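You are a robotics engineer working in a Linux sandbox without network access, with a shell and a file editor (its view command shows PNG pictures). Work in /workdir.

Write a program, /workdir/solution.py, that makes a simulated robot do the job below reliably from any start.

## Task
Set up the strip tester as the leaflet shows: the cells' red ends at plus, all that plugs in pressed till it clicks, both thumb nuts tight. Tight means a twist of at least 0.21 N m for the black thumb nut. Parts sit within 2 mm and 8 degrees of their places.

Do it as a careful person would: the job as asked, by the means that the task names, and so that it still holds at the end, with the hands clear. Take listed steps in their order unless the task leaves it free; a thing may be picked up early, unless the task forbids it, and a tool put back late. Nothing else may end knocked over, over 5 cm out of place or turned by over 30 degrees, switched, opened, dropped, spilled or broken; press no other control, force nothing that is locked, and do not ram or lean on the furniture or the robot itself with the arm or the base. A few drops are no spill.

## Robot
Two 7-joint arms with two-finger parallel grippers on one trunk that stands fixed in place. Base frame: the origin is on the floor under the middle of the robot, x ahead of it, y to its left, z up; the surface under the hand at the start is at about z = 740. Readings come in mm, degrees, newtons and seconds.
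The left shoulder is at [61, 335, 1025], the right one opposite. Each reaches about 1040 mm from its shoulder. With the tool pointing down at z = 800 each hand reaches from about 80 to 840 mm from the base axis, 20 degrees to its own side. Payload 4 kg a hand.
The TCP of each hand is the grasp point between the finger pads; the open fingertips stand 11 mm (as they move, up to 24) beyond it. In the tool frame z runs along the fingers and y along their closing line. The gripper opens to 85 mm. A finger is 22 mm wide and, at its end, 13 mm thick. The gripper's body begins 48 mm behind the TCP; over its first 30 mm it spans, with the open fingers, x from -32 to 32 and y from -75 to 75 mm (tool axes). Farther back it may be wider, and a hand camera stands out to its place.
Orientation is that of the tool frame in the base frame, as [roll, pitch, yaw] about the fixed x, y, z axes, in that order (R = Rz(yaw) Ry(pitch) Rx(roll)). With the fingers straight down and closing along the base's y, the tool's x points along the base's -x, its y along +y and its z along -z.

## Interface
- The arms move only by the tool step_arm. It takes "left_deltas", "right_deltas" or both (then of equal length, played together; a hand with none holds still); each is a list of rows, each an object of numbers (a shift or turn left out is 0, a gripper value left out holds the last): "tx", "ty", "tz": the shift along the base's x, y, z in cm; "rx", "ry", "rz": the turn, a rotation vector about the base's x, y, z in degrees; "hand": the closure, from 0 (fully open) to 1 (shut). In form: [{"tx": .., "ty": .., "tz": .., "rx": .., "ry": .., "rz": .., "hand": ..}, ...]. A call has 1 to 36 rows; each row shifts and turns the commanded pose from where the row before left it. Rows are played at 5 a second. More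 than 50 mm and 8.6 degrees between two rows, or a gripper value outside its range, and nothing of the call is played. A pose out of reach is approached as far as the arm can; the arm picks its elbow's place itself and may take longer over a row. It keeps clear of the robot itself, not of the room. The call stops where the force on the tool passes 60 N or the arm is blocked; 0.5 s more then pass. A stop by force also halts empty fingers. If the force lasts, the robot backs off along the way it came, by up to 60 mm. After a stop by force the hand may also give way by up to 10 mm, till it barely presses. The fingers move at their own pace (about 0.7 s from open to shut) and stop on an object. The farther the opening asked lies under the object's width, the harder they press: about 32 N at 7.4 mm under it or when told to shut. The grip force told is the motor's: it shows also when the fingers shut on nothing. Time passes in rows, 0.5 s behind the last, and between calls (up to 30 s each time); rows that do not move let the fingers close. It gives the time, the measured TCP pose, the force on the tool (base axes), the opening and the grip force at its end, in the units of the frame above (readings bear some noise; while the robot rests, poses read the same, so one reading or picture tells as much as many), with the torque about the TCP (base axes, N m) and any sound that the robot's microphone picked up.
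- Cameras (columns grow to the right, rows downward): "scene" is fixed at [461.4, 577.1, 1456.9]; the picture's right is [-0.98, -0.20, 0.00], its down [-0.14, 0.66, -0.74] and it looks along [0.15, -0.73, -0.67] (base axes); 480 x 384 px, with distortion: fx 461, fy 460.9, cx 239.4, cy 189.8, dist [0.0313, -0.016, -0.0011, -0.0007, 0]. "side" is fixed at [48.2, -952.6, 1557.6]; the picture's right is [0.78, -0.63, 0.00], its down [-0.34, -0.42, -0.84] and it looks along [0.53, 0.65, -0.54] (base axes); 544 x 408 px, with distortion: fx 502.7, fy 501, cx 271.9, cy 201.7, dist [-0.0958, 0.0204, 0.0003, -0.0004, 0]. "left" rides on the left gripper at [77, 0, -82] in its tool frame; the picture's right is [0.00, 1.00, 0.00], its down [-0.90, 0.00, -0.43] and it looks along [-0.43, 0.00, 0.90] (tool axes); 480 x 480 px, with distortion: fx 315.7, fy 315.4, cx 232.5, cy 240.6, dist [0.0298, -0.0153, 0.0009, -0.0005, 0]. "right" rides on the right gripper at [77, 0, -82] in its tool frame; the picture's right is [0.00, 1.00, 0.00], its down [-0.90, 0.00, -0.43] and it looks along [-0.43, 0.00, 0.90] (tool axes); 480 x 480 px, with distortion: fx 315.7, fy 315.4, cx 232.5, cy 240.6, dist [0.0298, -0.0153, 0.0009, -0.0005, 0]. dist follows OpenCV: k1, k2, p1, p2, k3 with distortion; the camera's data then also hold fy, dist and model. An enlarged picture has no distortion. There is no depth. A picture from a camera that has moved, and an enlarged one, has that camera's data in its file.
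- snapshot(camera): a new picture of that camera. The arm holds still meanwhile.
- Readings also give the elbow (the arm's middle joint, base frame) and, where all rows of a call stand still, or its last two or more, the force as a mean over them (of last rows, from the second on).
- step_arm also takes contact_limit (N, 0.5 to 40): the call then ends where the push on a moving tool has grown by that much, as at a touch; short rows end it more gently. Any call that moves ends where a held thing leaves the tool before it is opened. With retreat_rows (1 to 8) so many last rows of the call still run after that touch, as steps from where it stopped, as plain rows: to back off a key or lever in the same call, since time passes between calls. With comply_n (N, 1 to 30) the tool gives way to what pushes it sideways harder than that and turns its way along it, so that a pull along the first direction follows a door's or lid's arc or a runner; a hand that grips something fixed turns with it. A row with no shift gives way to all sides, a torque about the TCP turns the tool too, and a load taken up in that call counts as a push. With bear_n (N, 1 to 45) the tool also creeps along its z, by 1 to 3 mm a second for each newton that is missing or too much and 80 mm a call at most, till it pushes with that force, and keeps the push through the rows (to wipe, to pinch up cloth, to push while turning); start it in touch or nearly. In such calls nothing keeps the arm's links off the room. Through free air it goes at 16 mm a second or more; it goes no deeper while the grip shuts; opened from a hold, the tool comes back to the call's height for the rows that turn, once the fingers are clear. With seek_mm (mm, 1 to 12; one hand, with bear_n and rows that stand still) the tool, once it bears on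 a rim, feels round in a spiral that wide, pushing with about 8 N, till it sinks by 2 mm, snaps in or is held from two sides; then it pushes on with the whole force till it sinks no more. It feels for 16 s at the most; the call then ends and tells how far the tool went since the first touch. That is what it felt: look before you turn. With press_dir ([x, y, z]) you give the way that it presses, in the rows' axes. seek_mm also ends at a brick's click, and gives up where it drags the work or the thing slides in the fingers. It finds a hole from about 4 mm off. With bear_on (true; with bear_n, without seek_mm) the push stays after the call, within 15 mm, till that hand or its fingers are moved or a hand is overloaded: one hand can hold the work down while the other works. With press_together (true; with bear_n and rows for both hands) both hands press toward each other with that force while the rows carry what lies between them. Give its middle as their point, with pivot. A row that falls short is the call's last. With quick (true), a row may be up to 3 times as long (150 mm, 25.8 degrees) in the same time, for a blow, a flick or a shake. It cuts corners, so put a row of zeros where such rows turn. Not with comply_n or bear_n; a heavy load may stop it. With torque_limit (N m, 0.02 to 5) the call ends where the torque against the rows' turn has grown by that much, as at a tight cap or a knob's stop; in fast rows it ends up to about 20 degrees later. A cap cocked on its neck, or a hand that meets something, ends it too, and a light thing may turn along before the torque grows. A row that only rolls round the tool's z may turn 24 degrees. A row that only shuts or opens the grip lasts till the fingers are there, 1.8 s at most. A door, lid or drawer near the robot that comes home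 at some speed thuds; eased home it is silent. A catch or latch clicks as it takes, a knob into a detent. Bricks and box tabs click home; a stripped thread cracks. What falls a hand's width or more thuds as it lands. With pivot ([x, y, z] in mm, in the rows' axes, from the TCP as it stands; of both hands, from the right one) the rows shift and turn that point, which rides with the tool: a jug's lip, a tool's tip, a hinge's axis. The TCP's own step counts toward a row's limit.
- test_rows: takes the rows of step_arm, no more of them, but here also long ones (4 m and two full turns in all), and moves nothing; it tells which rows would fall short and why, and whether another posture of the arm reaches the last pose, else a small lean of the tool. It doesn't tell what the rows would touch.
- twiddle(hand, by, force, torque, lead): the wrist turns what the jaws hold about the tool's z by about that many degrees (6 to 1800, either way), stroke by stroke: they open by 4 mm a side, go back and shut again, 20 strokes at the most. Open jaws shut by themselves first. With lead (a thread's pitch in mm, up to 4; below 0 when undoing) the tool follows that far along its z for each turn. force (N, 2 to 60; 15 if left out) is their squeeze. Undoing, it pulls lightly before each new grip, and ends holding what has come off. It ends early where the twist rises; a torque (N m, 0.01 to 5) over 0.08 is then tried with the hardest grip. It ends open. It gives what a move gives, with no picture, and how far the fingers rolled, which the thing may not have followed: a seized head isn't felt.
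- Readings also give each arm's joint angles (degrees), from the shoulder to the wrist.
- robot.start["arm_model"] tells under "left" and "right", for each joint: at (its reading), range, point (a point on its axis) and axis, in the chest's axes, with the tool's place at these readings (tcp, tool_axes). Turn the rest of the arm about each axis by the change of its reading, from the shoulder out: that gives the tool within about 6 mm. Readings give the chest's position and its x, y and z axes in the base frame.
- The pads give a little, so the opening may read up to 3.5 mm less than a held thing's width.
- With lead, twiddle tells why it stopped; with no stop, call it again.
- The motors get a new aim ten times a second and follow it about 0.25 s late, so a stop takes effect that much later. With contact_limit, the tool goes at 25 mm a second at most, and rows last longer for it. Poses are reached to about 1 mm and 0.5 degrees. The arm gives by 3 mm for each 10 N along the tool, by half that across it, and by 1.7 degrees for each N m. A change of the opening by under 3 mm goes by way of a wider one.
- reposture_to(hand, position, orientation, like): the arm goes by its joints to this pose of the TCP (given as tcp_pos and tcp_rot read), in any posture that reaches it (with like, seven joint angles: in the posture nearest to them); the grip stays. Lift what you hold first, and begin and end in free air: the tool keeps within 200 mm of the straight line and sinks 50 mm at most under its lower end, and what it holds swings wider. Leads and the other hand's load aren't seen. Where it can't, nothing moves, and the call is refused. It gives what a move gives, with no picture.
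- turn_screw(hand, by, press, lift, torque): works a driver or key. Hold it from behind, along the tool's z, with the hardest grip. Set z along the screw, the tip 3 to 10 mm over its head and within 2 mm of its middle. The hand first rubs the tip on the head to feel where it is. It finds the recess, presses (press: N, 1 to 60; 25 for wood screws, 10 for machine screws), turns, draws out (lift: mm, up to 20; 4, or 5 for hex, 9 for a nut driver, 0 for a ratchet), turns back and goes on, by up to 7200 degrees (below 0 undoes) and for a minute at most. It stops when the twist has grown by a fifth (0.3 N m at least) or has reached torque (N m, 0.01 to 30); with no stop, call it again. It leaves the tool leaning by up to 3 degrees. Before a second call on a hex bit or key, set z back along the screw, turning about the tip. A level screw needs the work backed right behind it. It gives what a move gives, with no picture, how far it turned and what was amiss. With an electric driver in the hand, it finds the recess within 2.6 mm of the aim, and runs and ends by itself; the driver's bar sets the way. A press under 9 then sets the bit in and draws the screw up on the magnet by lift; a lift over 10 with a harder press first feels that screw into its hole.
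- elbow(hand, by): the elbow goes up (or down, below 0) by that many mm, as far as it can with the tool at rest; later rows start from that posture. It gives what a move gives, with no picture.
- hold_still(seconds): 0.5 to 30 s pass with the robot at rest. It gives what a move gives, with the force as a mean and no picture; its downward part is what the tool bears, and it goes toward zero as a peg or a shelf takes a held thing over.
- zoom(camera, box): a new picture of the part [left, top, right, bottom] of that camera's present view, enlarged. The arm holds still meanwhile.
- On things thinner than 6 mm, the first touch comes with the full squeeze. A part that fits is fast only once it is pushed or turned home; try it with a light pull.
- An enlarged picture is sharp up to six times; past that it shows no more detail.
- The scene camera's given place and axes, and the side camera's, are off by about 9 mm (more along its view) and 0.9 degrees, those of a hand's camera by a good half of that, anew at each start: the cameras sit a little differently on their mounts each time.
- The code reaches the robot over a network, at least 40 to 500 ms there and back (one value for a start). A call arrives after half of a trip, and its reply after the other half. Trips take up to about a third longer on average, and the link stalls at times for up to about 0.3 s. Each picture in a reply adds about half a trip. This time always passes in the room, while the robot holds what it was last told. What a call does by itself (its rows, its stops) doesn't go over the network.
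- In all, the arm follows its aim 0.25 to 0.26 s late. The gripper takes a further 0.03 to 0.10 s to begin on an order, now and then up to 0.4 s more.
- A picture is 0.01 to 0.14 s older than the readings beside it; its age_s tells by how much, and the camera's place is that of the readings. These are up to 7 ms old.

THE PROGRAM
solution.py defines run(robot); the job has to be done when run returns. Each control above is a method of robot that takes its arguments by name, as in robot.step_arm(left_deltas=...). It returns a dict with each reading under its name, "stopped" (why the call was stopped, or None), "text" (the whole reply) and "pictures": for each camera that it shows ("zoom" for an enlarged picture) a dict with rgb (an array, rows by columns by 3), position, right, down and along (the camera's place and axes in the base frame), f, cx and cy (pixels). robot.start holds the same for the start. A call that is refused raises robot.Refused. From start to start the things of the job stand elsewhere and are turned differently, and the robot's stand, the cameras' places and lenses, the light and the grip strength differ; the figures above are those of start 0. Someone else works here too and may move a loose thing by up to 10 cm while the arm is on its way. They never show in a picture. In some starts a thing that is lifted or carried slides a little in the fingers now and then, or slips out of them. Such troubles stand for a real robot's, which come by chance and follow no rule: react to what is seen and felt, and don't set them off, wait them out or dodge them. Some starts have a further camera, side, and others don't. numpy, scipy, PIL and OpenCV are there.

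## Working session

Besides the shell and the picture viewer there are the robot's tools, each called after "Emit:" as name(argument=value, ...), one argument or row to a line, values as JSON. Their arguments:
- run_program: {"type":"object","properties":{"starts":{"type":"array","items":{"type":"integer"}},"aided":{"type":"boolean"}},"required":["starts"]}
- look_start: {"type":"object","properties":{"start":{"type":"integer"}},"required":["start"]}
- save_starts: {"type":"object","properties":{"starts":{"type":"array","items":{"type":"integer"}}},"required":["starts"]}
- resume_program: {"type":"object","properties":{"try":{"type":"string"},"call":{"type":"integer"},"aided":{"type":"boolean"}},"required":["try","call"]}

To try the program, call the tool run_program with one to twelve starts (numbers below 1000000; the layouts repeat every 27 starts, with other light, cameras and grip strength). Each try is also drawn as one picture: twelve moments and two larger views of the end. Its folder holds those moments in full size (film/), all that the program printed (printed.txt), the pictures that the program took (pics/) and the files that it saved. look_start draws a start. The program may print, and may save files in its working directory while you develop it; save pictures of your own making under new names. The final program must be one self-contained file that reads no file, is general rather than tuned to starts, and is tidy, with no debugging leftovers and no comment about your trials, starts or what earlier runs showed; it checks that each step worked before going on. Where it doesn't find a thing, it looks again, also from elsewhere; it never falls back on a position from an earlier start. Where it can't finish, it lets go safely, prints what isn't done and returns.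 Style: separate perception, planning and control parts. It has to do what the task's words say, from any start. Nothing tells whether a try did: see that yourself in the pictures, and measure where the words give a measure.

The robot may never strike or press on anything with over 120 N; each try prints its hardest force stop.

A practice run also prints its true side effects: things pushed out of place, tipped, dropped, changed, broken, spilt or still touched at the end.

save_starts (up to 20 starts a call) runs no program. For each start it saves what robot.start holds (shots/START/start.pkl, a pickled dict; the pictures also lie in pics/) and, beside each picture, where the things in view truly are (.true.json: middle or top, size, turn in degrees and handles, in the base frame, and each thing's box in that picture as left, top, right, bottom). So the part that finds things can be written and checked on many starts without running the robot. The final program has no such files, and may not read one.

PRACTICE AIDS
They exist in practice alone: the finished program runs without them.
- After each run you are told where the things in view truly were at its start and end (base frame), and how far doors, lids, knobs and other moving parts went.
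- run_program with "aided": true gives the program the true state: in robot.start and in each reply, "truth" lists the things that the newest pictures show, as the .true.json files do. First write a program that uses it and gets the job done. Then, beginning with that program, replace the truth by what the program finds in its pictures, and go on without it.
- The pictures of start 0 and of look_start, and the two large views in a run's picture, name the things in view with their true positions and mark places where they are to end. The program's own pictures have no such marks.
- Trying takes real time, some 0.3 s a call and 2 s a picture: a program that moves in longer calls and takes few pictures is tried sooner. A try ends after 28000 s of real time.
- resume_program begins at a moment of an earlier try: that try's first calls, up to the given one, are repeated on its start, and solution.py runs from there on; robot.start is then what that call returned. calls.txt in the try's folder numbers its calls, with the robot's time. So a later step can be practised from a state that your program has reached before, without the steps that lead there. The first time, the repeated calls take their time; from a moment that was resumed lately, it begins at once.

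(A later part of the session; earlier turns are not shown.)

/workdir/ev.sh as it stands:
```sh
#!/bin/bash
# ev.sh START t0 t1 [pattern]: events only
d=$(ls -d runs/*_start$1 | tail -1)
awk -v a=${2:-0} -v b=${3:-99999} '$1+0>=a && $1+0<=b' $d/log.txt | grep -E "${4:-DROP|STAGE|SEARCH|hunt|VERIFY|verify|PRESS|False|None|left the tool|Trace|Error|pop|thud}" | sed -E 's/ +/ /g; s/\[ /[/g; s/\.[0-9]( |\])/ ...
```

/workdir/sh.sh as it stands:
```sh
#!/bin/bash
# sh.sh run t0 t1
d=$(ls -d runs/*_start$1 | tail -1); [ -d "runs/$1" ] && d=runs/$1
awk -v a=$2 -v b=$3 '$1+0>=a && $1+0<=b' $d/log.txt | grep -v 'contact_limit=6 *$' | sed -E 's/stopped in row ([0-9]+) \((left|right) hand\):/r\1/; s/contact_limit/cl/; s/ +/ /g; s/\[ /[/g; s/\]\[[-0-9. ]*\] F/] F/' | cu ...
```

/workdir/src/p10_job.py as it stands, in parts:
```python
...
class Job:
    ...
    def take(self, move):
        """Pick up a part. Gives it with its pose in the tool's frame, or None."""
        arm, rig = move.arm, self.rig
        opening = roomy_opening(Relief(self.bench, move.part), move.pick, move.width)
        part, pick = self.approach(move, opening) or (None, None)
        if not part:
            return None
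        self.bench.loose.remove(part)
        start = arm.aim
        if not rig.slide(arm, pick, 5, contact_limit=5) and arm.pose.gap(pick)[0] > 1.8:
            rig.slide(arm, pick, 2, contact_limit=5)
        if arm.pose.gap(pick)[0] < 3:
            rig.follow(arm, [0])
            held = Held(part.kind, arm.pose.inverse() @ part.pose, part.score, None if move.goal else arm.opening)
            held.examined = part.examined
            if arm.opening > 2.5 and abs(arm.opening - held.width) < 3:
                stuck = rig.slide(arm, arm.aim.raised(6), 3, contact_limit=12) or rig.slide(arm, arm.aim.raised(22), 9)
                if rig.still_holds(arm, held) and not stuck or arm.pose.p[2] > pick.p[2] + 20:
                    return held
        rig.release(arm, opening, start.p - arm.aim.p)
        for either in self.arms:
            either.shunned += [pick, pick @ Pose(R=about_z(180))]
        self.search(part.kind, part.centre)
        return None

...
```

```bash
cd /workdir && ./sh.sh 162 775 801 200; echo; ./sh.sh 162 900 938 200; echo; ./sh.sh 162 1050 1104 200
```

```text
 781.0 . travel R 11 [635.1 -220.9 846.1] y-91 l[-1 40] e [-0.9 -0.3 -0.1] 0.3 F [-0.4 0.0 -0.3] T [1 2 0] w43.0/0 sw49 -33,66,-54,72,9,58,86 
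 781.0 ~ sight sample strip v69 s0.91 c1.00 [-0.4 0.4 -0.0][-0.0 -0.0 0.0]
 783.0 . travel R 3 [635.2 -181.5 800.4] y-91 l[-2 40] e [0.3 0.1 0.1] 0.2 F [0.9 0.6 -0.4] T [3 -2 1] w43.0/0 sw49 -29,70,-52,74,10,52,85 
 785.0 . slide R 6 [633.3 -181.7 774.6] y-91 l[-2 40] e [-0.8 -0.1 -0.7] 0.2 F [-0.1 0.5 1.0] T [0 -5 -3] w43.0/0 sw49 cl=5 
 786.3 . take R 1 [633.3 -181.7 775.1] y-91 l[-2 40] e [-0.5 -0.1 0.1] 0.1 F [0.1 0.7 0.7] T [-1 1 0] w34.0/31 sw48 
 787.6 . slide R 3 [634.4 -181.5 781.3] y-91 l[-2 40] e [0.8 0.2 0.2] 0.1 F [-0.2 -0.3 -0.9] T [0 -2 5] w34.0/30 sw49 cl=12 
 788.9 . slide R 3 [633.2 -181.7 802.3] y-91 l[-2 40] e [-0.7 -0.1 -0.9] 0.1 F [-0.5 0.2 0.8] T [-2 2 2] w34.0/31 sw49 
 788.9 take -> <sample strip [0.2 0.9 26.4] t140 h-180 s0.91>
 788.9 FIT R <sample strip [0.2 0.9 26.4] t140 h-180 s0.91> [809.0 -90.3 800.0]
 792.3 . travel R 10 [805.7 -107.1 848.2] y-92 l[6 40] e [-0.6 0.4 0.3] 0.3 F [-0.6 -0.3 -0.2] T [-6 -1 -1] w34.0/31 sw52 -5,80,-50,23,9,73,84 
 792.3 ~ inhand sample strip v70 s0.87 [0.8 0.0 0.3][-0.2 0.9 0.2]
 792.3 INSERT R <sample strip [0.9 0.0 26.7] t141 h-180 s0.87> [806.4 -108.0 822.6] [809.0 -90.3 800.0]
 796.4 . insert R 10 [807.4 -108.9 825.9] y-92 l[6 40] e [1.0 -0.9 6.3] 0.3 F [-0.1 0.4 0.4] T [-1 2 -2] w34.0/31 sw53 cl=4 STOP:r10 TOUCH
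 796.4 insert -> True
 798.7 . release R 4 [805.2 -108.9 840.8] y-92 l[5 39] e [-1.2 -0.1 -0.1] 0.5 F [-0.7 0.5 -0.9] T [1 -1 -3] w52.2/0 sw51 
 800.8 . travel R 5 [801.5 -145.0 893.7] y-92 l[6 39] e [0.5 1.0 0.0] 0.2 F [0.9 -0.3 0.1] T [1 3 0] w52.2/0 sw50 -8,76,-49,22,9,79,84 
 800.8 ~ sight sample strip v71 s0.58 c0.78 [-0.0 -0.1 -0.0][0.0 0.0 0.2]
 800.8 plan#16 3.1s
 800.8 TAKE <move 1.9 R <spacer sleeve [760.2 -411.4 756.5] t0 h5 s0.81> pick [751.9 -421.5 770.5] y-130 l[13 15] w17 to [808.9 -194.3 790.5] fit>

 901.0 . insert R 16 [807.6 -106.6 851.5] y-92 l[6 41] e [0.9 -0.4 26.9] 0.1 F [0.0 0.1 0.3] T [11 2 0] w48.1/31 sw43 cl=4 STOP:r7 TOUCH
 918.4 . seek R 3 [806.6 -104.3 851.1] y-93 l[7 41] e [-1.0 2.3 -0.4] 0.8 F [-2.2 1.1 7.6] T [-7 0 -14] w48.1/30 sw43 bear_n=10 seek_mm=4 
 920.3 . slide R 20 [806.1 -105.8 851.3] y-92 l[6 41] e [-0.9 -1.8 31.4] 0.5 F [-0.6 -0.7 1.3] T [-4 -1 6] w48.1/30 sw44 cl=7 STOP:r6 TOUCH
 920.3 insert -> False
 921.8 . slide R 4 [807.2 -106.1 869.1] y-92 l[6 41] e [0.5 0.1 -0.5] 0.1 F [-0.3 -0.4 -0.7] T [-2 -2 3] w48.1/31 sw45 
 923.3 . travel R 2 [807.4 -106.3 869.6] y-92 l[6 41] e [1.0 -0.1 0.0] 0.2 F [0.0 -0.6 -1.6] T [-3 1 0] w48.1/31 sw45 -4,78,-42,21,0,76,85 
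 923.3 ~ inhand press plate v80 s0.94 [0.3 -0.2 0.3][-0.2 -0.5 -0.2]
 923.3 INSERT R <press plate [1.4 -0.2 23.3] t139 h0 s0.94> [806.7 -106.8 827.5] [809.0 -90.3 807.0]
 925.9 . insert R 16 [807.4 -106.6 851.3] y-92 l[6 41] e [0.7 0.2 26.8] 0.1 F [-0.4 0.9 0.0] T [5 -2 -1] w48.1/31 sw44 cl=4 STOP:r8 TOUCH
 933.5 . seek R 3 [811.5 -106.8 838.6] y-91 l[5 43] e [4.1 -0.2 -12.7] 2.1 F [0.9 0.0 0.7] T [10 3 -2] w48.1/30 sw45 bear_n=10 seek_mm=4 STOP:r3 it sank and bears again, or is held from two sides; the
 935.3 . slide R 12 [811.6 -106.8 838.6] y-91 l[5 43] e [0.1 0.0 17.1] 0.0 F [-0.9 0.2 0.2] T [-2 0 1] w48.1/31 sw45 cl=7 STOP:r6 TOUCH
 935.3 insert -> False
 937.5 . slide R 7 [806.8 -107.1 870.7] y-92 l[6 41] e [0.1 -0.3 1.2] 0.3 F [0.4 0.0 -1.5] T [-5 2 4] w48.1/30 sw44 
 937.5 SET_DOWN R <press plate [1.4 -0.2 23.3] t139 h0 s0.94>

1051.1 . take R 1 [631.4 38.4 769.1] y-90 l[-2 40] e [-0.1 -0.0 0.1] 0.1 F [-0.2 0.0 0.3] T [2 0 -4] w47.8/30 sw36 
1052.4 . slide R 3 [631.7 39.1 773.9] y-90 l[-2 40] e [0.2 0.7 -1.2] 0.1 F [0.1 0.4 -1.1] T [-2 -1 -3] w47.8/30 sw35 cl=12 
1053.7 . slide R 3 [632.0 38.9 797.5] y-90 l[-2 40] e [0.4 0.2 0.9] 0.1 F [0.3 -0.9 -0.3] T [-2 -2 -1] w47.8/30 sw34 
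1053.7 take -> <press plate [0.0 0.3 17.7] t140 h0 s0.96>
1053.7 FIT R <press plate [0.0 0.3 17.7] t140 h0 s0.96> [809.0 -90.3 807.0]
1056.8 . travel R 10 [805.8 -100.0 864.9] y-92 l[7 40] e [-1.1 1.9 -1.5] 0.4 F [-0.7 0.0 -1.4] T [-4 0 0] w47.8/30 sw38 -4,76,-36,24,-6,73,86 
1056.8 ~ inhand press plate v92 s0.93 [0.8 -0.2 1.0][-0.2 -0.1 -0.0]
1056.8 INSERT R <press plate [0.9 -0.2 18.7] t140 h0 s0.93> [807.1 -103.2 824.6] [809.0 -90.3 807.0]
1059.5 . insert R 16 [807.4 -102.9 848.3] y-92 l[6 40] e [0.3 0.3 26.7] 0.2 F [0.7 1.0 0.3] T [-13 4 1] w47.8/30 sw38 cl=4 STOP:r8 TOUCH
1076.8 . seek R 3 [807.4 -104.3 848.3] y-95 l[8 41] e [0.0 -1.4 0.0] 2.6 F [0.9 1.5 6.8] T [19 -2 8] w47.8/30 sw37 bear_n=10 seek_mm=4 
1078.4 . slide R 20 [806.3 -105.9 848.3] y-94 l[8 41] e [-1.0 -1.8 31.2] 0.6 F [0.2 -0.3 0.4] T [13 -2 3] w47.8/30 sw36 cl=7 STOP:r5 TOUCH
1078.4 insert -> False
1080.1 . slide R 4 [807.1 -102.8 865.4] y-92 l[6 40] e [-0.0 0.4 -1.2] 0.4 F [0.5 0.0 -1.1] T [-1 3 -1] w47.8/30 sw39 
1081.5 . travel R 2 [807.1 -102.9 865.5] y-92 l[6 40] e [0.3 0.3 -1.0] 0.5 F [0.3 -0.7 -1.4] T [-4 -1 -2] w47.8/30 sw38 -2,78,-35,19,-6,76,86 
1081.5 ~ inhand press plate v93 s0.97 [0.4 -0.2 0.4][-0.1 -0.8 -0.1]
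1081.5 INSERT R <press plate [1.3 -0.2 19.1] t139 h-0 s0.97> [807.1 -103.9 824.4] [809.0 -90.3 807.0]
1084.1 . insert R 16 [806.7 -103.9 848.2] y-92 l[6 41] e [-0.4 -0.0 26.8] 0.4 F [0.2 -0.3 0.2] T [8 0 2] w47.8/31 sw37 cl=4 STOP:r8 TOUCH
1097.3 . seek R 3 [811.1 -103.4 836.3] y-91 l[4 43] e [4.4 0.5 -11.9] 2.5 F [-0.4 -0.2 1.6] T [-6 -2 3] w47.8/30 sw41 bear_n=10 seek_mm=4 STOP:r3 it sank and bears again, or is held from two sides; th
1099.2 . slide R 12 [809.3 -103.6 836.2] y-90 l[5 43] e [0.7 -0.1 17.8] 1.1 F [4.5 0.6 -0.1] T [1 -12 43] w47.8/31 sw38 cl=7 STOP:r6 TOUCH
1099.2 insert -> False
1101.3 . slide R 7 [808.7 -106.5 858.2] y-92 l[5 41] e [1.6 -2.6 -8.2] 0.8 F [9.8 -0.3 -9.3] T [-4 -30 81] w48.5/31 sw40 
1101.3 SET_DOWN R <press plate [1.3 -0.2 19.1] t139 h-0 s0.97>
```

```bash
cd /workdir && export OMP_NUM_THREADS=1 OPENBLAS_NUM_THREADS=1 && for d in runs/019* runs/020* runs/017*; do echo $d; awk '/INSERT . <sample/{p=1} p{print} /sight sample/{p=0}' $d/log.txt | grep -E "insert|seek|sight|slide" | grep -v '\->' | sed -E 's/stopped in row ([0-9]+) \((left|right) hand\):/r\1/; s/contact_limit/cl/; s/ +/ /g; s/\[ /[/g; s/(it sank|it snap|the thing)[^H]*/\1 /; s/ F \[.*sw[0-9]+//' | cut -c1-130; done; sed -n 1,130p src/p6_parts.py
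```

```text
runs/019_start135
runs/019_start136
 370.1 . insert L 9 [758.2 123.3 823.2] y90 l[1 -10] e [-0.5 0.6 2.8] 0.4 cl=4 
 374.6 ~ sight sample strip v44 s0.83 c1.00 [-0.2 0.4 -0.0][-0.0 0.0 0.4]
runs/019_start137
 418.0 . insert R 10 [757.4 -82.0 826.5] y90 l[6 2] e [0.6 0.1 5.1] 0.3 cl=4 STOP:r10 TOUCH
 421.8 ~ sight sample strip v49 s0.83 c1.00 [0.5 0.6 0.0][0.0 -0.0 0.1]
runs/019_start142
 448.8 . insert L 9 [658.1 40.2 824.0] y90 l[0 0] e [-0.8 0.2 3.5] 0.1 cl=4 STOP:r9 TOUCH
 452.4 ~ sight sample strip v65 s0.63 c1.00 [-0.4 0.5 0.0][0.0 0.0 -0.0]
runs/020_start162
 796.4 . insert R 10 [807.4 -108.9 825.9] y-92 l[6 40] e [1.0 -0.9 6.3] 0.3 cl=4 STOP:r10 TOUCH
 800.8 ~ sight sample strip v71 s0.58 c0.78 [-0.0 -0.1 -0.0][0.0 0.0 0.2]
runs/020_start173
 503.5 . insert R 9 [759.1 -77.3 823.5] y90 l[0 20] e [0.1 0.3 2.6] 0.2 cl=4 STOP:r9 TOUCH
 507.9 ~ sight sample strip v53 s0.87 c1.00 [0.2 -0.2 -0.0][-0.0 0.0 -0.1]
runs/020_start180
 667.1 . insert L 9 [658.9 101.6 825.7] y90 l[0 0] e [-0.2 1.7 2.5] 0.2 cl=4 STOP:r9 TOUCH
 671.6 ~ sight sample strip v67 s0.88 c1.00 [-0.5 0.2 -0.0][0.0 0.0 -0.2]
runs/020_start183
 342.9 . insert L 9 [758.9 21.5 823.8] y-90 l[0 -30] e [-0.8 -0.9 3.0] 0.2 cl=4 
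 346.8 ~ sight sample strip v45 s0.87 c1.00 [-0.9 -0.6 -0.0][-0.0 -0.0 0.1]
runs/020_start186
 554.8 . insert L 9 [607.7 62.0 828.4] y-90 l[0 1] e [-1.6 1.2 6.3] 0.3 cl=4 STOP:r9 TOUCH
 572.2 . seek L 3 [610.8 61.0 823.1] y-90 l[0 0] e [3.1 -1.0 -5.3] 1.0 bear_n=10 seek_mm=4 HEARD:pop
 575.9 ~ sight sample strip v72 s0.74 c1.00 [0.9 0.4 0.0][-0.0 -0.0 0.7]
runs/020_start188
 365.8 . insert L 9 [709.8 90.2 822.4] y89 l[0 -1] e [1.0 0.3 4.0] 0.5 cl=4 STOP:r9 TOUCH
 370.1 ~ sight sample strip v44 s0.90 c1.00 [0.8 0.3 -0.0][-0.0 0.0 -0.3]
runs/017_start114
runs/017_start121
runs/017_start126
runs/017_start132
# Scores from which a part may be there, from which close views settle it, and from which one view does.
FOUND, SURE, PLAIN = 0.3, 0.57, 0.7


def white_balance(views, tester):
    """Take the colour of the tester's deck as white for each hand's camera."""
    bare = tester.apply(level_grid(np.arange(-22, 12, 4), np.arange(-125, 126, 10), 0).reshape(-1, 3))
    for arm in dict.fromkeys(view.arm for view in views):
        samples = [v.sample(v.rgb, v.project(bare))[v.shows(bare)] for v in views if v.arm is arm]
        arm.white = np.median(np.vstack(samples), 0).astype(np.float32)


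def edge_field(colours):
    """For each pixel its edge's strength, up to 1, times the cosine and sine of twice its angle from the rows' axis."""
    channels = cv2.transform(colours, np.float32([[1 / 3, 1 / 3, 1 / 3], [1, -1, 0], [0.5, 0.5, -1]]))
    dx, dy = cv2.Sobel(channels, -1, 0, 1, scale=0.25), cv2.Sobel(channels, -1, 1, 0, scale=0.25)
    xx, yy, xy = (cv2.transform(p, np.ones((1, 3), np.float32)) for p in (dx * dx, dy * dy, dx * dy))
    contrast = np.sqrt(xx + yy) / (channels[..., 0] + 0.25) + 1e-6
    strength = contrast / (contrast + 0.06) * (contrast / cv2.dilate(contrast, np.ones((3, 3))))
    return np.dstack([xx - yy, 2 * xy]) * (strength / (xx + yy + 1e-9))[..., None]


class Levels:
    """Edges and colours of several views, laid over each other on level planes.

    Only what really lies at a plane's height comes out sharp on it.
    """

    BINS = 8

    def __init__(self, views, centre, half, cell=1.5):
        self.cell = cell
        self.xs, self.ys = (c + np.arange(-int(h / cell), int(h / cell) + 1) * cell for c, h in zip(centre, half))
        self.base = TABLE + 15
        self.flat = [self.flatten(view) for view in views]
        self.cache = {}

    def flatten(self, view):
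        """The view's edge directions, colours and cover on the base plane."""
        grid = level_grid(self.xs, self.ys, self.base)
        pixels, eye = view.project(grid), view.pose.p
        cover = view.sample(view.clear, pixels, cv2.INTER_NEAREST) * (angle_between(grid - eye, -UP) < 56)
        cover = cv2.erode(cover.astype(np.float32), np.ones((5, 5)))
        blur = 0.45 * self.cell * view.focal[0] / (eye[2] - self.base)
        colours = view.sample(cv2.GaussianBlur(view.colours, (0, 0), blur), pixels)
        return eye, np.dstack([edge_field(colours), colours, np.ones_like(cover)]) * cover[..., None]

    def remember(self, key, make):
        if key not in self.cache:
            self.cache[key] = make()
        return self.cache[key]

    def plane(self, z):
        def make():
            total = 0.0
            for eye, image in self.flat:
                zoom = (eye[2] - self.base) / (eye[2] - z)
                row, column = (eye[:2] - [self.xs[0], self.ys[0]]) / self.cell * (1 - zoom)
                total = total + cv2.warpAffine(image, np.array([[zoom, 0, column], [0, zoom, row]]), image.shape[1::-1],
                                               flags=cv2.INTER_LINEAR | cv2.WARP_INVERSE_MAP)
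            return total[..., :2] / (total[..., 5:] + 0.3), total[..., 2:5] / (total[..., 5:] + 1e-3)
        return self.remember(z, make)

    def edges(self, z, direction):
        """How strongly an edge runs near each cell, across the direction of that bin, from 0 to 100."""
        def make():
            angle = 2 * np.pi * direction / self.BINS
            response = self.plane(z)[0] @ np.float32([np.cos(angle), np.sin(angle)])
            return (100 * (response + cv2.dilate(response, np.ones((3, 3)))) / 2).astype(np.int16)
        return self.remember((z, direction), make)

    def tint(self, z, tint):
        """How well the colours near each cell fit a tint, from 0 to 100."""
        def make():
            field, colours = self.plane(z)
            likeness = tint.likeness(cv2.blur(colours, (3, 3)))
            if tint.printed:
                likeness *= np.minimum(cv2.blur(np.linalg.norm(field, axis=2), (9, 9)) / tint.printed, 1) ** 2
            return (100 * likeness).astype(np.int16)
        return self.remember((z, tint), make)

    def mean(self, maps, points):
        """For every cell, the mean of the maps at the points' offsets from it, from 0 to 1."""
        total = np.zeros((len(self.xs), len(self.ys)), np.int16)
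        for image, shift in zip(maps, np.round(points[:, :2] / self.cell).astype(int)):
            target, source = (tuple(slice(max(-k, 0), max(n - max(k, 0), 0)) for k, n in zip(s, total.shape)) for s in (shift, -shift))
            total[target] += image[source]
        return total * np.float32(0.01 / len(points))

    def match(self, kind, pose, index):
        """How well a part in this pose fits when its middle is moved over each cell; index picks its edges."""
        def level(point):
            return 3 * round(point[2] / 3)

        score = 1.0
        for group in index:
            points, along = pose.apply(kind.shape.points[group]), kind.shape.tangents[group] @ pose.R.T
            bins = np.round(np.arctan2(along[:, 0], -along[:, 1]) / np.pi * self.BINS).astype(int) % self.BINS
            score = score * np.maximum(self.mean([self.edges(level(p), b) for p, b in zip(points, bins)], points), 0)
        score = np.sqrt(score)
        for tint, points, shown in kind.swatches(pose.local(pose.p + 3000 * UP)):
            if shown.any():
                points = pose.apply(points[shown])
                score *= 0.1 + 0.9 * self.mean([self.tint(level(p), tint) for p in points], points)
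        return score

    def candidates(self, kind, rests, count):
        """The likeliest poses of such a part, as (score, pose)."""
        shape, poses = kind.shape, []
        best, which = np.zeros((2, len(self.xs), len(self.ys)), np.float32)
        for rest in rests:
            index = shape.visible_edges(rest.local(rest.apply(shape.centre) + 3000 * UP))[0]
            along = np.abs(shape.tangents[index] @ rest.R.T)
            groups = [index[(along.argmax(1) == axis) & (along[:, 2] < 0.6)] for axis in (0, 1)]
            groups = [group[np.linspace(0, len(group) - 1, 20).astype(int)] for group in groups]
            alike = [Pose(R=rest.R @ R @ rest.R.T) for R in kind.turns.R]
            period = min([p.heading % 360 for p in alike if p.tilt < 1 and abs(p.heading) > 1] + [360])
            for heading in np.linspace(0, period, int(period / min(15, 280 / shape.radius) + 0.9), endpoint=False):
                poses.append(Pose(R=about_z(heading)) @ rest)
                score = self.match(kind, poses[-1], groups)
                np.copyto(which, len(poses) - 1, where=score > best)
                np.maximum(best, score, out=best)
        apart = np.ones((int(max(12, shape.radius / 3) / self.cell) | 1,) * 2)
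        peaks = np.argwhere((best == cv2.dilate(best, apart)) & (best > 0.12))
        peaks = peaks[np.argsort(-best[tuple(peaks.T)])[:count]]
        return [(best[i, j], poses[int(which[i, j])].shifted([self.xs[i], self.ys[j], 0])) for i, j in peaks]


class Part:
    """A thing of some kind, with its pose in the base frame.
```

```bash
cd /workdir && ./sh.sh 186 540 640 200; for s in 162 173 180 183 186 188; do echo == $s; ./ev.sh $s 0 9999 "SEARCH|REPOS|Trace|Error|left the tool|pop|thud|verify ->|insert -> F|take -> None|STAGE" 130 | cut -c1-110 | head -30 | awk -v s=$s 's!=162'; done
```

```text
 541.6 . travel L 7 [435.4 -14.5 858.5] y-90 l[1 0] e [1.6 0.6 -0.7] 0.3 F [-0.9 -0.2 0.6] T [-2 0 1] w52.5/0 sw15 58,39,25,90,-18,54,-117 
 541.6 ~ sight sample strip v70 s0.84 c1.00 [-0.4 0.5 -0.0][-0.0 0.0 0.0]
 543.2 . travel L 3 [435.0 -13.5 798.4] y-90 l[1 0] e [1.0 1.0 -0.8] 0.2 F [-0.4 -0.2 0.4] T [-1 0 3] w52.5/0 sw14 57,44,23,94,-21,46,-115 
 544.7 . slide L 5 [433.1 -14.5 775.3] y-90 l[1 0] e [-1.4 0.0 1.1] 0.2 F [1.0 0.0 -0.5] T [3 1 -3] w52.5/0 sw14 cl=5 
 545.7 . take L 1 [433.3 -14.6 775.3] y-90 l[1 0] e [-0.6 -0.1 0.6] 0.1 F [-0.4 -0.7 0.8] T [-1 1 1] w34.0/36 sw14 
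 546.9 . slide L 3 [433.3 -14.5 782.0] y-90 l[1 0] e [-0.4 0.1 1.1] 0.1 F [-1.2 -0.2 0.4] T [2 0 -2] w34.0/36 sw14 cl=12 
 548.0 . slide L 3 [432.5 -14.1 803.5] y-90 l[1 0] e [-1.0 0.4 0.2] 0.1 F [-0.2 1.0 0.1] T [4 0 4] w34.0/36 sw14 
 548.0 take -> <sample strip [0.0 1.1 20.8] t180 h180 s0.84>
 548.0 FIT L <sample strip [0.0 1.1 20.8] t180 h180 s0.84> [609.2 60.2 800.0]
 550.9 . travel L 9 [611.5 58.5 846.4] y-90 l[0 0] e [2.3 -1.6 -1.1] 0.2 F [-0.3 -0.4 0.0] T [1 1 1] w34.0/36 sw17 37,52,24,64,-20,67,-104 
 550.9 ~ inhand sample strip v71 s0.86 [-0.9 -0.2 1.6][0.2 -0.6 -0.0]
 550.9 INSERT L <sample strip [-0.9 -0.2 22.4] t179 h180 s0.86> [609.3 60.8 825.1] [609.2 60.2 800.0]
 554.8 . insert L 9 [607.7 62.0 828.4] y-90 l[0 1] e [-1.6 1.2 6.3] 0.3 F [-0.1 0.3 -0.7] T [-2 1 1] w34.0/36 sw17 cl=4 STOP:r9 TOUCH
 572.2 . seek L 3 [610.8 61.0 823.1] y-90 l[0 0] e [3.1 -1.0 -5.3] 1.0 F [1.0 1.4 6.5] T [-16 -3 6] w34.0/35 sw16 bear_n=10 seek_mm=4 HEARD:pop
 572.2 insert -> True
 573.9 . release L 4 [609.5 60.2 835.9] y-90 l[0 0] e [-1.2 -0.8 -2.2] 0.0 F [-0.7 -0.1 -0.4] T [-4 1 0] w51.9/0 sw17 
 575.9 . travel L 5 [609.2 58.8 908.2] y-90 l[0 1] e [0.1 -1.3 -1.9] 0.4 F [1.2 0.2 0.3] T [4 4 1] w51.9/0 sw17 37,49,24,59,-18,76,-106 
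 575.9 ~ sight sample strip v72 s0.74 c1.00 [0.9 0.4 0.0][-0.0 -0.0 0.7]
 575.9 PRESS <probe block [609.2 7.7 787.5] t0 h0 s1.00>
 575.9 PRESS <probe block [609.2 28.7 787.5] t0 h0 s1.00>
 575.9 PRESS <probe block [609.2 49.7 787.5] t0 h0 s1.00>
 575.9 PRESS <probe block [609.2 70.7 787.5] t0 h0 s1.00>
 575.9 PRESS <probe block [609.2 91.7 787.5] t0 h0 s1.00>
 575.9 PRESS <probe block [609.2 112.7 787.5] t0 h0 s1.00>
 575.9 plan#12 5.4s
 575.9 TAKE <move 0.0 L <spacer sleeve [368.4 46.3 756.5] t0 h-2 s0.62> pick [372.7 53.1 773.9] y-122 l[0 0] w17 to [609.2 164.2 790.5] fit>
 585.7 . travel L 7 [371.1 52.3 857.6] y-122 l[0 0] e [-1.6 -0.8 -1.3] 0.3 F [0.3 0.4 -0.5] T [-2 2 1] w34.5/0 sw7 53,29,16,108,-10,44,-89 
 585.7 ~ sight spacer sleeve v73 s0.81 c1.00 [0.3 0.5 0.0][0.0 -0.0 -0.1]
 587.5 . travel L 4 [373.2 52.0 807.1] y-123 l[0 0] e [0.2 -1.6 0.4] 0.2 F [0.1 0.4 0.3] T [0 -1 1] w34.5/0 sw6 51,35,14,110,-13,37,-86 
 589.5 . slide L 7 [372.9 54.3 774.5] y-123 l[0 0] e [-0.1 0.7 0.6] 0.3 F [-0.6 1.6 0.2] T [0 -2 0] w34.5/0 sw6 cl=5 
 590.6 . take L 1 [372.9 54.4 774.8] y-123 l[0 0] e [-0.1 0.5 0.7] 0.1 F [-0.4 0.6 1.1] T [1 -1 1] w17.7/36 sw6 
 591.8 . slide L 3 [373.0 53.7 779.2] y-123 l[0 0] e [0.0 -0.4 -1.2] 0.2 F [-0.4 0.9 -0.6] T [-4 -4 1] w17.7/36 sw6 cl=12 
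 593.0 . slide L 3 [373.0 53.4 802.2] y-123 l[0 0] e [0.0 -0.5 0.3] 0.0 F [0.9 0.0 -0.1] T [1 0 0] w17.7/36 sw6 
 593.0 take -> <spacer sleeve [-8.6 0.6 18.3] t180 h-0 s0.81>
 593.0 FIT L <spacer sleeve [-8.6 0.6 18.3] t180 h-0 s0.81> [609.2 164.2 790.5]
 595.7 . travel L 8 [610.6 174.8 883.7] y-105 l[0 0] e [-0.8 2.3 -0.1] 0.1 F [-0.5 0.8 0.0] T [0 -3 -1] w17.7/36 sw13 26,44,20,73,-15,66,-80 
 595.7 ~ inhand spacer sleeve v74 s0.84 [0.1 -0.1 -0.1][-0.0 0.0 -0.0]
 595.7 INSERT L <spacer sleeve [-8.4 -0.1 18.2] t180 h-0 s0.84> [611.4 172.3 808.7] [609.2 164.2 790.5]
 599.7 . insert L 29 [611.4 171.6 848.9] y-105 l[0 0] e [-0.0 -0.7 43.2] 0.1 F [-0.7 0.5 0.3] T [2 -1 -1] w17.7/36 sw12 cl=4 STOP:r14 TOUCH
 606.5 . slide L 33 [611.6 171.6 808.8] y-105 l[0 0] e [0.2 0.0 8.1] 0.0 F [-0.7 0.5 -0.6] T [3 0 1] w17.7/36 sw13 cl=7 STOP:r31 TOUCH
 606.5 insert -> True
 608.4 . release L 5 [610.7 172.3 838.3] y-105 l[0 0] e [-0.9 0.7 0.5] 0.0 F [-0.7 -0.5 0.5] T [2 1 -1] w34.9/0 sw12 
 610.3 . travel L 5 [611.7 172.3 892.6] y-105 l[0 0] e [0.2 -0.1 -1.1] 0.2 F [-0.5 -0.7 0.0] T [1 -1 -1] w34.9/0 sw12 26,44,20,72,-15,67,-80 
 610.3 ~ sight spacer sleeve v75 s0.95 c1.00 [-0.1 -0.5 0.0][0.0 -0.0 0.2]
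 610.3 plan#13 2.2s
 610.3 TAKE <move 1.1 R <spacer sleeve [766.9 -176.7 756.5] t0 h-0 s0.61> pick [764.2 -178.2 773.7] y-150 l[9 5] w17 to [609.2 -43.8 790.5] fit>
 610.3 PARK L
 620.1 . park L 30 [381.7 469.2 1030.7] y70 l[0 0] e [1.7 -0.8 0.7] 0.2 F [-0.5 0.4 0.0] T [1 0 -3] w34.9/0 sw2 
 620.1 park -> True
 626.0 . travel R 24 [754.8 -181.1 857.3] y-151 l[9 5] e [-0.4 2.3 -0.4] 0.3 F [0.1 0.1 0.3] T [-1 4 2] w34.8/0 sw25 22,60,32,49,-33,69,33 
 626.0 ~ sight spacer sleeve v76 s0.74 c1.00 [1.2 -0.4 0.0][-0.0 -0.0 -0.1]
 627.8 . travel R 4 [766.3 -177.8 806.8] y-151 l[9 5] e [0.9 0.8 -1.0] 0.2 F [-0.3 0.3 0.0] T [2 0 -2] w34.8/0 sw26 21,64,30,47,-34,65,33 
 629.8 . slide R 7 [765.6 -178.0 773.5] y-151 l[9 5] e [0.2 0.6 -0.2] 0.2 F [0.3 -0.9 0.5] T [-2 -2 1] w34.8/0 sw26 cl=5 
 630.9 . take R 1 [765.1 -178.5 773.3] y-151 l[9 5] e [-0.4 -0.1 -0.3] 0.4 F [0.4 0.8 -0.2] T [-1 -2 1] w17.4/35 sw25 
 632.1 . slide R 3 [764.8 -178.6 780.6] y-150 l[9 5] e [-0.5 -0.2 1.1] 0.2 F [0.5 -0.1 -0.7] T [3 0 -1] w17.4/36 sw27 cl=12 
 633.3 . slide R 3 [765.1 -178.3 803.2] y-151 l[9 5] e [-0.0 0.2 1.3] 0.2 F [0.0 1.1 -0.2] T [0 2 -5] w17.4/36 sw26 
 633.3 take -> <spacer sleeve [0.2 0.3 17.1] t170 h-0 s0.74>
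 633.3 FIT R <spacer sleeve [0.2 0.3 17.1] t170 h-0 s0.74> [609.2 -43.8 790.5]
 637.0 . travel R 13 [608.0 -47.1 881.5] y-90 l[0 10] e [-1.2 -0.0 -0.8] 0.3 F [0.3 -0.2 -1.0] T [4 3 -3] w17.4/36 sw12 31,47,18,67,-25,66,81 
 637.0 ~ inhand spacer sleeve v77 s0.87 [0.7 0.1 0.1][0.0 1.3 -0.0]
 637.0 INSERT R <spacer sleeve [0.9 0.1 17.2] t171 h-0 s0.87> [609.1 -47.4 807.3] [609.2 -43.8 790.5]
== 162
== 173
 235 TAKE <move 8 R <block [630 -188 752] t0 h20 s0.76> pick [626 -189 771] y-160 l[0 0] w18 to [510 59 740] S
 330 TAKE <move 18 L <stop [943 146 756] t0 h-44 s0.64> pick [906 145 786] y-44 l[29 -7] w10 to None STAGE>
 397 TAKE <move 7 L <stop [784 108 756] t0 h-73 s0.98> pick [783 110 771] y-73 l[6 -19] w48 to [510 64 740] ST
== 180
 8 REPOSTURE_TO [array([-30.7, 7.4, -8.0, 101.8, 1.3, 70.9, 132])] None
 365 TAKE <move 24 L <strip [513 14 745] t11 h-88 s0.77> pick [516 -54 764] y-88 l[0 0] w34 to None STAGE>
 468 SEARCH strip [575 366 742]
 530 take -> None
 561 SEARCH strip [661 341 742]
 620 take -> None
 806 REPOSTURE_TO [array([-24.2, 7.1, -0.5, 102.1, 0.0, 70.7, 133])] None
== 183
 367 take -> None
 860 take -> None
== 186
 9 REPOSTURE_TO [array([-25.3, 7.2, -2.0, 101.9, 0.7, 70.9, 133])] None
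 153 . travel L 23 [608 55 847] y-90 l[0 -10] e [-0 -1 -0] 0 F [-0 0 0] T [-1 -4 1] w0.0/29 sw40 46,56,52,71,-
 156 SEARCH block [609 52 853]
 171 verify -> False
 181 verify -> False
 216 TAKE <move 15 L <block [570 125 783] t93 h-10 s0.76> pick [565 126 807] y170 l[0 0] w26 to None STAGE>
 330 REPOSTURE_TO [array([-24.7, 7.2, -0.9, 102.0, 0.0, 70.9, 133])] None
 572 . seek L 3 [610 61 823] y-90 l[0 0] e [3 -1 -5] 1 F [1 1 6] T [-16 -3 6] w34.0/35 sw16 bear_n=10 seek_mm=
 839 REPOSTURE_TO [array([-31.1, 7.6, -8.5, 101.5, 1.4, 71.2, 132])] None
== 188
 832 take -> None
```

```bash
cd /workdir && grep -l "pop" runs/*/log.txt runs/*/printed.txt 2>/dev/null; grep -h "HEARD" runs/020_start186/log.txt | sed -E 's/^ *([0-9.]+) +\. (\w+).*(HEARD.*)/\1 \2 \3/' | tr '\n' ';'; echo; grep -B1 -A3 "pop" runs/0[01]*/log.txt | sed -E 's/stopped in row ([0-9]+) \((left|right) hand\):/r\1/; s/contact_limit/cl/; s/ +/ /g; s/\[ /[/g; s/(it sank|it snap|the thing)[^H]*/\1 /' | cut -c6-230 | head -50; ls; grep -il "pop" *.md notes* 2>/dev/null
```

```text
runs/009_start4/log.txt
runs/010_start4/log.txt
runs/017_start114/log.txt
runs/017_start132/log.txt
runs/020_start162/log.txt
runs/020_start186/log.txt
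102.2 insert HEARD:snap;130.6 seek HEARD:snap;314.6 seek HEARD:snap;363.4 insert HEARD:snap;391.9 seek HEARD:snap;422.2 insert HEARD:snap;572.2 seek HEARD:pop;967.4 seek HEARD:snap;994.6 seek HEARD:snap;1025.5 seek HEARD:snap;1056.8 seek HEARD:snap;1086.8 insert HEARD:snap;1125.1 seek HEARD:snap;
009_start4/log.txt-above block t 148.4 l [658.9 -21. 823.5] 90.0 [0.1 -0.3] F [-0.4 0.6 0.4] T [0.01, -0.01, 0.0] w 29.9 32.9 []
009_start4/log.txt:touch (want [659. -21.5 808.7]) t 150.7 l [659.2 -20.3 812.8] 90.0 [-0. -0.2] F [0.5 0.9 0.9] T [0.05, 0.03, -0.02] w 29.9 32.6 r5 TOUCH ['heard: pop']
009_start4/log.txt-seek t 153.3 l [658.9 -20.2 808.1] 89.9 [-0.1 0.4] F [0.7 0.6 1.9] T [0.05, -0.01, -0.03] w 29.9 32.9 r3 it sank 
009_start4/log.txt-open t 155.0 l [658.9 -20.1 807.9] 89.9 [-0.1 0.4] F [-0.5 -0.4 -0.8] T [0.0, -0.01, -0.03] w 38.1 0.0 []
009_start4/log.txt- err [-0.1 -0.3 -0.7] [-0.1 0.1 -0.2] [4.1 49.1 -17.6 79.6 16.4 53.9 99.5]

009_start4/log.txt-touch (want [659. -42.5 808.7]) t 171.2 l [658.7 -42.6 814.1] 90.1 [-0.2 -0. ] F [-1. 0.9 0. ] T [0.04, 0.02, 0.04] w 30.1 32.7 r5 TOUCH []
009_start4/log.txt:seek t 174.5 l [658.9 -41.9 808.7] 90.1 [-0.4 0.1] F [0.5 1.2 0.7] T [0.02, -0.03, 0.02] w 30.1 32.8 r3 it sank 
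009_start4/log.txt-open t 176.1 l [658.9 -42. 808.7] 90.1 [-0.4 0.1] F [-0.9 0. -0.8] T [0.02, -0.02, 0.02] w 38.1 0.1 []
009_start4/log.txt- err [-0.5 1.1 0.5] [0.2 0.1 0.1] [37.6 37.3 -1.8 101.7 1.8 41.2 0.5]
009_start4/log.txt-down stop t 183.5 l [419. 39.4 777.1] 139.0 [-0.1 -0.3] F [-0.1 0. -0.9] T [-0.01, 0.0, 0.02] w 58.0 0.0 []

010_start4/log.txt-down t 206.7 l [658.2 -45.8 809.1] 89.9 [-0. -0.1] F [-0.3 -0.1 0.5] T [0.01, 0.0, 0.0] w 40.2 0.1 []
010_start4/log.txt:hand t 207.9 l [658.5 -45.7 809.4] 89.9 [0.1 -0.1] F [1.5 0.2 0.6] T [0.01, -0.04, -0.03] w 30.0 33.0 ['heard: pop']
010_start4/log.txt-pull t 209.0 l [658.6 -45.7 809.4] 89.9 [-0. -0.1] F [1.3 0.3 0. ] T [0.0, -0.03, 0.02] w 30.0 32.7 []
010_start4/log.txt-pull t 210.2 l [658.7 -45.9 810.6] 89.9 [-0. -0.1] F [-0.6 -0.3 -0.3] T [0.0, -0.01, -0.01] w 30.0 32.3 []
010_start4/log.txt-pull t 211.4 l [658.7 -46.2 811.9] 89.9 [0. -0.] F [0.4 0.4 -1.1] T [-0.03, -0.02, -0.02] w 30.0 33.1 []

010_start4/log.txt-touch (want [659. -58. 811.3]) t 284.3 l [656.8 -56.6 834.3] 89.7 [0.1 0.1] F [-0.3 0.4 0.9] T [-0.02, 0.02, 0.03] w 48.1 32.6 r6 TOUCH []
010_start4/log.txt:seek t 289.6 l [656.1 -59.4 822.1] 89.5 [-0. -0.3] F [0.3 0.2 0.1] T [-0.01, -0.03, 0.01] w 48.1 33.0 r3 it sank 
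010_start4/log.txt-open t 291.2 l [656.1 -59.4 822. ] 89.5 [-0. -0.3] F [-0.1 0.3 0.2] T [-0.03, 0.0, 0.0] w 56.3 0.1 []
010_start4/log.txt- err [-0.6 0.4 -0.3] [0.2 0.1 0.1] [36.6 50.5 -11.7 75.5 11. 55.3 39.5]
010_start4/log.txt-down strip t 298.1 l [483.8 -61.1 771. ] 90.0 [-0.1 -0.3] F [0.5 -1. 0.2] T [-0.04, -0.01, -0.04] w 44.2 0.0 []

017_start114/log.txt- 178.1 insert -> False
017_start114/log.txt: 179.7 . slide R 3 [508.7 -114.5 827.3] y-90 l[0 0] e [-0.4 -0.5 0.2] 0.2 F [0.7 0.1 -0.7] T [2 2 -1] w30.1/42 sw9 HEARD:pop
017_start114/log.txt- 181.3 . travel R 2 [509.4 -114.1 837.4] y-90 l[0 0] e [0.2 -0.1 -0.5] 0.2 F [0.1 -1.2 -0.1] T [-2 -2 -1] w30.1/42 sw9 18,39,-12,92,10,49,56 
017_start114/log.txt- 181.3 ~ inhand probe block v23 s0.86 n1 [0.1 0.1 -0.1][0.1 -0.2 0.1]
017_start114/log.txt- 181.3 INSERT R probe block [509.1 -114.1 810.0]

017_start114/log.txt- 189.8 insert -> False
017_start114/log.txt: 191.3 . slide R 3 [508.9 -113.4 827.3] y-90 l[0 0] e [-0.2 0.7 0.3] 0.2 F [0.7 0.0 0.1] T [-2 3 2] w30.1/42 sw9 HEARD:pop
017_start114/log.txt- 191.3 SET_DOWN R <probe block [5.4 0.1 22.6] t180 h90 s0.86>
017_start114/log.txt- 196.2 . travel R 17 [261.8 24.0 782.4] y-60 l[0 0] e [0.0 -0.2 -0.6] 0.1 F [-0.1 0.0 -0.8] T [0 -3 0] w30.1/42 sw13 47,38,-18,113,21,32,40 
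017_start114/log.txt- 196.2 ~ inhand probe block v24 s0.62 n1 [1.1 0.0 0.1][0.1 -1.2 -0.1]

017_start132/log.txt- 406.2 . insert L 10 [609.2 115.8 816.0] y90 l[0 0] e [0.2 0.1 10.2] 0.5 F [0.6 -0.1 0.4] T [-3 -3 -1] w29.8/37 sw17 cl=4 STOP:r8 TOUCH
017_start132/log.txt: 419.7 . seek L 3 [599.7 113.6 815.6] y90 l[1 0] e [-9.5 -2.2 -0.4] 0.8 F [2.0 -3.2 7.7] T [-10 -1 1] w29.8/37 sw18 bear_n=10 seek_mm=4 HEARD:pop
017_start132/log.txt- 421.8 . slide L 9 [599.8 114.2 815.8] y90 l[1 0] e [0.4 0.1 15.3] 0.2 F [-0.5 0.7 1.8] T [-1 -1 -3] w29.8/37 sw17 cl=13 STOP:r7 TOUCH
017_start132/log.txt- 421.8 insert -> False
017_start132/log.txt- 423.1 . slide L 3 [609.1 115.1 824.3] y90 l[0 1] e [0.1 -0.6 -1.5] 0.3 F [-0.6 0.5 -0.2] T [4 -1 -2] w29.8/37 sw17 

017_start132/log.txt- 492.5 . insert L 10 [608.3 115.4 816.4] y-90 l[0 0] e [-0.7 0.4 9.8] 0.3 F [-0.6 -1.3 -0.1] T [-1 1 -2] w30.4/37 sw18 cl=4 STOP:r9 TOUCH
017_start132/log.txt: 509.8 . seek L 3 [608.9 116.3 816.4] y-90 l[0 0] e [0.6 0.9 0.0] 0.6 F [0.3 0.6 7.4] T [-6 1 1] w30.1/37 sw18 bear_n=10 seek_mm=4 HEARD:pop
017_start132/log.txt- 511.8 . slide L 9 [608.4 116.7 816.5] y-90 l[0 0] e [-0.5 0.5 15.1] 0.2 F [0.0 0.6 0.9] T [0 -3 2] w30.1/37 sw18 cl=13 STOP:r7 TOUCH
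017_start132/log.txt- 511.8 insert -> False
017_start132/log.txt- 513.1 . slide L 3 [608.3 115.3 826.4] y-90 l[0 0] e [-0.7 0.3 -0.2] 0.3 F [0.0 0.1 0.0] T [3 -3 1] w30.1/36 sw18 

017_start132/log.txt- 575.5 . insert L 10 [608.5 116.5 815.6] y-90 l[0 1] e [-0.4 -0.1 10.2] 0.1 F [-0.4 -0.1 0.6] T [2 3 2] w29.9/37 sw17 cl=4 STOP:r8 TOUCH
017_start132/log.txt: 592.8 . seek L 3 [608.1 117.4 815.5] y-89 l[0 0] e [-0.4 0.9 -0.1] 1.5 F [0.8 -1.3 8.4] T [-12 14 4] w29.9/36 sw17 bear_n=10 seek_mm=4 HEARD:pop
build.py
cal
dev.py
ev.sh
exlib.py
lg.py
ll.sh
mk.sh
montage.py
pics
rl.py
runs
sf.py
sh.sh
shots
solution.py
src
src_old1
src_old2
src_old3
src_old4
start0
sub.py
t1.py
t2.py
t_ba.py
t_bench.py
t_c1.py
t_c2.py
t_cal.py
t_cal2.py
t_cal3.py
t_d1.py
t_d2.py
t_det.py
t_det2.py
t_dims.py
t_fetch.py
t_find.py
t_fit.py
t_fit2.py
t_grip.py
t_h2.py
t_hard.py
t_hb.py
t_hunt.py
t_ih.py
t_joint.py
t_kin.py
t_l.py
t_m1.py
t_m2.py
t_m3.py
t_m4.py
t_m5.py
t_mos.py
t_one.py
t_or.py
t_plan.py
t_post.py
t_route.py
t_s1.py
t_st.py
t_strip.py
t_strip2.py
t_x.py
tester.json
truths.py
v
v0.pkl
```

```bash
cd /workdir && grep -n -E " 5(54|72|73)\.[0-9]" runs/020_start186/calls.txt | cut -c1-150; head -3 runs/020_start186/calls.txt | cut -c1-150; cat > solution.py <<'E'
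import numpy as np
def run(robot):
    S={'r':robot.start}
    def show(tag):
        r=S['r'];print(tag,np.round(r['left_tcp_pos'],1),r['left_contact_force'],r['left_gripper_width'],[l for l in r['text'].splitlines() if l.startswith('heard')],(r.get('stopped') or '')[:25])
    def go(tag,rows,**k):
        S['r']=robot.step_arm(left_deltas=rows,**k);show(tag)
    def to(tag,p,n=4,**k):
        d=(np.array(p)-S['r']['left_tcp_pos'])/10/n
        go(tag,[dict(tx=d[0],ty=d[1],tz=d[2])]*n,**k)
    show('start')
    go('ease',[dict(tz=0.2)])
    go('push held',[dict(tz=-0.15)]*5,contact_limit=10)
    go('open',[dict(hand=0.4),dict(tz=1),dict(tz=1.5)])
    go('shut',[dict(hand=1)])
    for y in (60,105,82,38,15):
        to('over',[609.2,y,840])
        go('press',[dict(tz=-0.2)]*10,contact_limit=12)
        go('up',[dict(tz=0.5)]*2)
    for y in (105,60,15):
        to('over',[609.2,y,840])
        go('press hard',[dict(tz=-0.2)]*14,contact_limit=25)
        go('up',[dict(tz=0.5)]*2)
    go('up',[dict(tz=3)]*2)
E
```

```text
242:242 554.8 s step_arm
243:243 572.2 s step_arm
244:244 573.9 s step_arm
1 3.7 s step_arm
2 9.8 s reposture_to
3 12.7 s step_arm
```

Emit:
resume_program(
  try="020_start186",
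  call=243,
)

```text
start 186: the program ran to its end; ended at 624 s after 29 calls; force stops 0; side effects: none; picture: runs/021_start186/film.png
truly, at the start (base frame, mm): white end stop middle [537.0, 270.0, 756.0], turned -134.0 degrees; spacer sleeve middle [768.0, -177.0, 756.0], turned -69.0 degrees; white end stop middle [510.0, 368.0, 756.0], turned -20.0 degrees; spacer sleeve middle [369.0, 47.0, 756.0], turned 136.0 degrees; sample strip middle [435.0, -15.0, 755.0], turned -90.0 degrees; clear press plate middle [435.0, 200.0, 756.0], turned -90.0 degrees; brown probe block middle [333.0, 255.0, 752.0], turned 157.0 degrees; brown probe block middle [565.0, 373.0, 752.0], turned 104.0 degrees; brown probe block middle [352.0, 348.0, 752.0], turned -6.0 degrees; brown probe block middle [602.0, 244.0, 752.0], turned 21.0 degrees; brown probe block middle [328.0, 200.0, 752.0], turned 85.0 degrees; brown probe block middle [326.0, -178.0, 752.0], turned -15.0 degrees; black thumb nut middle [674.0, -140.0, 747.0], turned 135.0 degrees; black thumb nut middle [758.0, -233.0, 747.0], turned -28.0 degrees; teal round cell middle [451.0, -112.0, 747.0], turned -177.0 degrees; teal round cell middle [553.0, -166.0, 747.0], turned -116.0 degrees
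truly, at the end (base frame, mm): white end stop middle [609.0, 129.0, 790.0], turned 90.0 degrees; spacer sleeve middle [768.0, -177.0, 756.0], turned -69.0 degrees; white end stop middle [609.0, -10.0, 790.0], turned -90.0 degrees; spacer sleeve middle [369.0, 47.0, 756.0], turned 136.0 degrees; sample strip middle [435.0, -15.0, 755.0], turned -90.0 degrees; clear press plate middle [435.0, 200.0, 756.0], turned -90.0 degrees; brown probe block middle [556.0, 24.0, 787.0], turned -3.0 degrees; brown probe block middle [609.0, 7.0, 788.0], turned 90.0 degrees; brown probe block middle [609.0, 49.0, 788.0], turned 90.0 degrees; brown probe block middle [609.0, 28.0, 788.0], turned 90.0 degrees; brown probe block middle [609.0, 70.0, 788.0], turned -90.0 degrees; brown probe block middle [609.0, 91.0, 788.0], turned 91.0 degrees; black thumb nut middle [674.0, -140.0, 747.0], turned 135.0 degrees; black thumb nut middle [758.0, -233.0, 747.0], turned -28.0 degrees; teal round cell middle [451.0, -112.0, 747.0], turned -177.0 degrees; teal round cell middle [553.0, -166.0, 747.0], turned -116.0 degrees
start [607.4  61.  823.9] [-0.7, 0.5, 0.9] 0.1 ['heard: snap'] stopped in row 3 (left ha
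ease [608.2  61.1 824.8] [-0.4, -0.2, -0.6] 0.1 [] 
push held [607.9  60.9 823.7] [-1.4, 0.8, 7.3] 0.1 [] 
open [608.2  59.9 842.6] [-0.5, -0.5, -0.9] 51.2 [] 
shut [608.3  59.8 842.6] [0.0, -0.1, -0.1] 0.0 [] 
over [608.7  61.1 840.6] [-0.2, 0.0, -0.2] 0.0 [] 
press [609.6  61.6 824. ] [-1.4, 1.1, 4.2] 0.0 [] 
up [608.7  60.5 830.2] [-0.2, 0.1, 0.1] 0.0 [] 
over [610.  104.1 840.5] [-0.2, 0.3, 1.2] 0.0 [] 
press [609.5 105.9 823.5] [-0.2, 0.1, 5.4] 0.0 [] 
up [608.5 106.3 829.8] [-0.3, 0.2, -0.1] 0.0 [] 
over [608.9  81.7 840.2] [0.1, -0.5, 0.2] 0.0 [] 
press [609.9  81.4 823.7] [-2.2, 1.1, 5.3] 0.0 [] 
up [609.6  81.7 830.4] [0.4, 0.7, 0.1] 0.0 [] 
over [608.4  38.1 840.4] [0.7, 0.2, -1.2] 0.0 [] 
press [610.   37.8 823.7] [-0.3, 1.5, 5.6] 0.0 [] 
up [609.8  38.8 830.1] [0.1, -0.4, -0.2] 0.0 [] 
over [609.1  14.6 839.9] [1.3, -0.4, -0.1] 0.0 [] 
press [609.   14.5 823.6] [-4.0, 2.1, 5.9] 0.0 [] 
up [609.6  14.1 830.2] [0.1, -0.3, 0.2] 0.0 [] 
over [608.8 105.7 840.2] [-0.2, -0.1, 0.0] 0.0 [] 
press hard [608.6 104.6 822.8] [-8.7, 4.1, 19.2] 0.0 [] 
up [608.5 104.7 823.6] [-1.7, -0.5, 4.4] 0.0 [] 
over [609.8  60.  837.3] [0.6, 0.7, 0.8] 0.0 [] 
press hard [610.   59.4 823.2] [-7.4, 1.6, 20.9] 0.0 [] 
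up [610.   59.4 823.7] [-0.8, -0.8, 6.4] 0.0 [] 
over [609.1  15.3 835.9] [-0.3, 0.8, -0.2] 0.0 [] 
press hard [608.4  15.5 823.3] [-6.7, 3.6, 22.4] 0.0 [] 
up [608.4  15.5 823.7] [-1.9, 1.6, 7.5] 0.0 [] 
up [608.4  14.8 877.9] [0.5, 0.0, 0.2] 0.0 []
```

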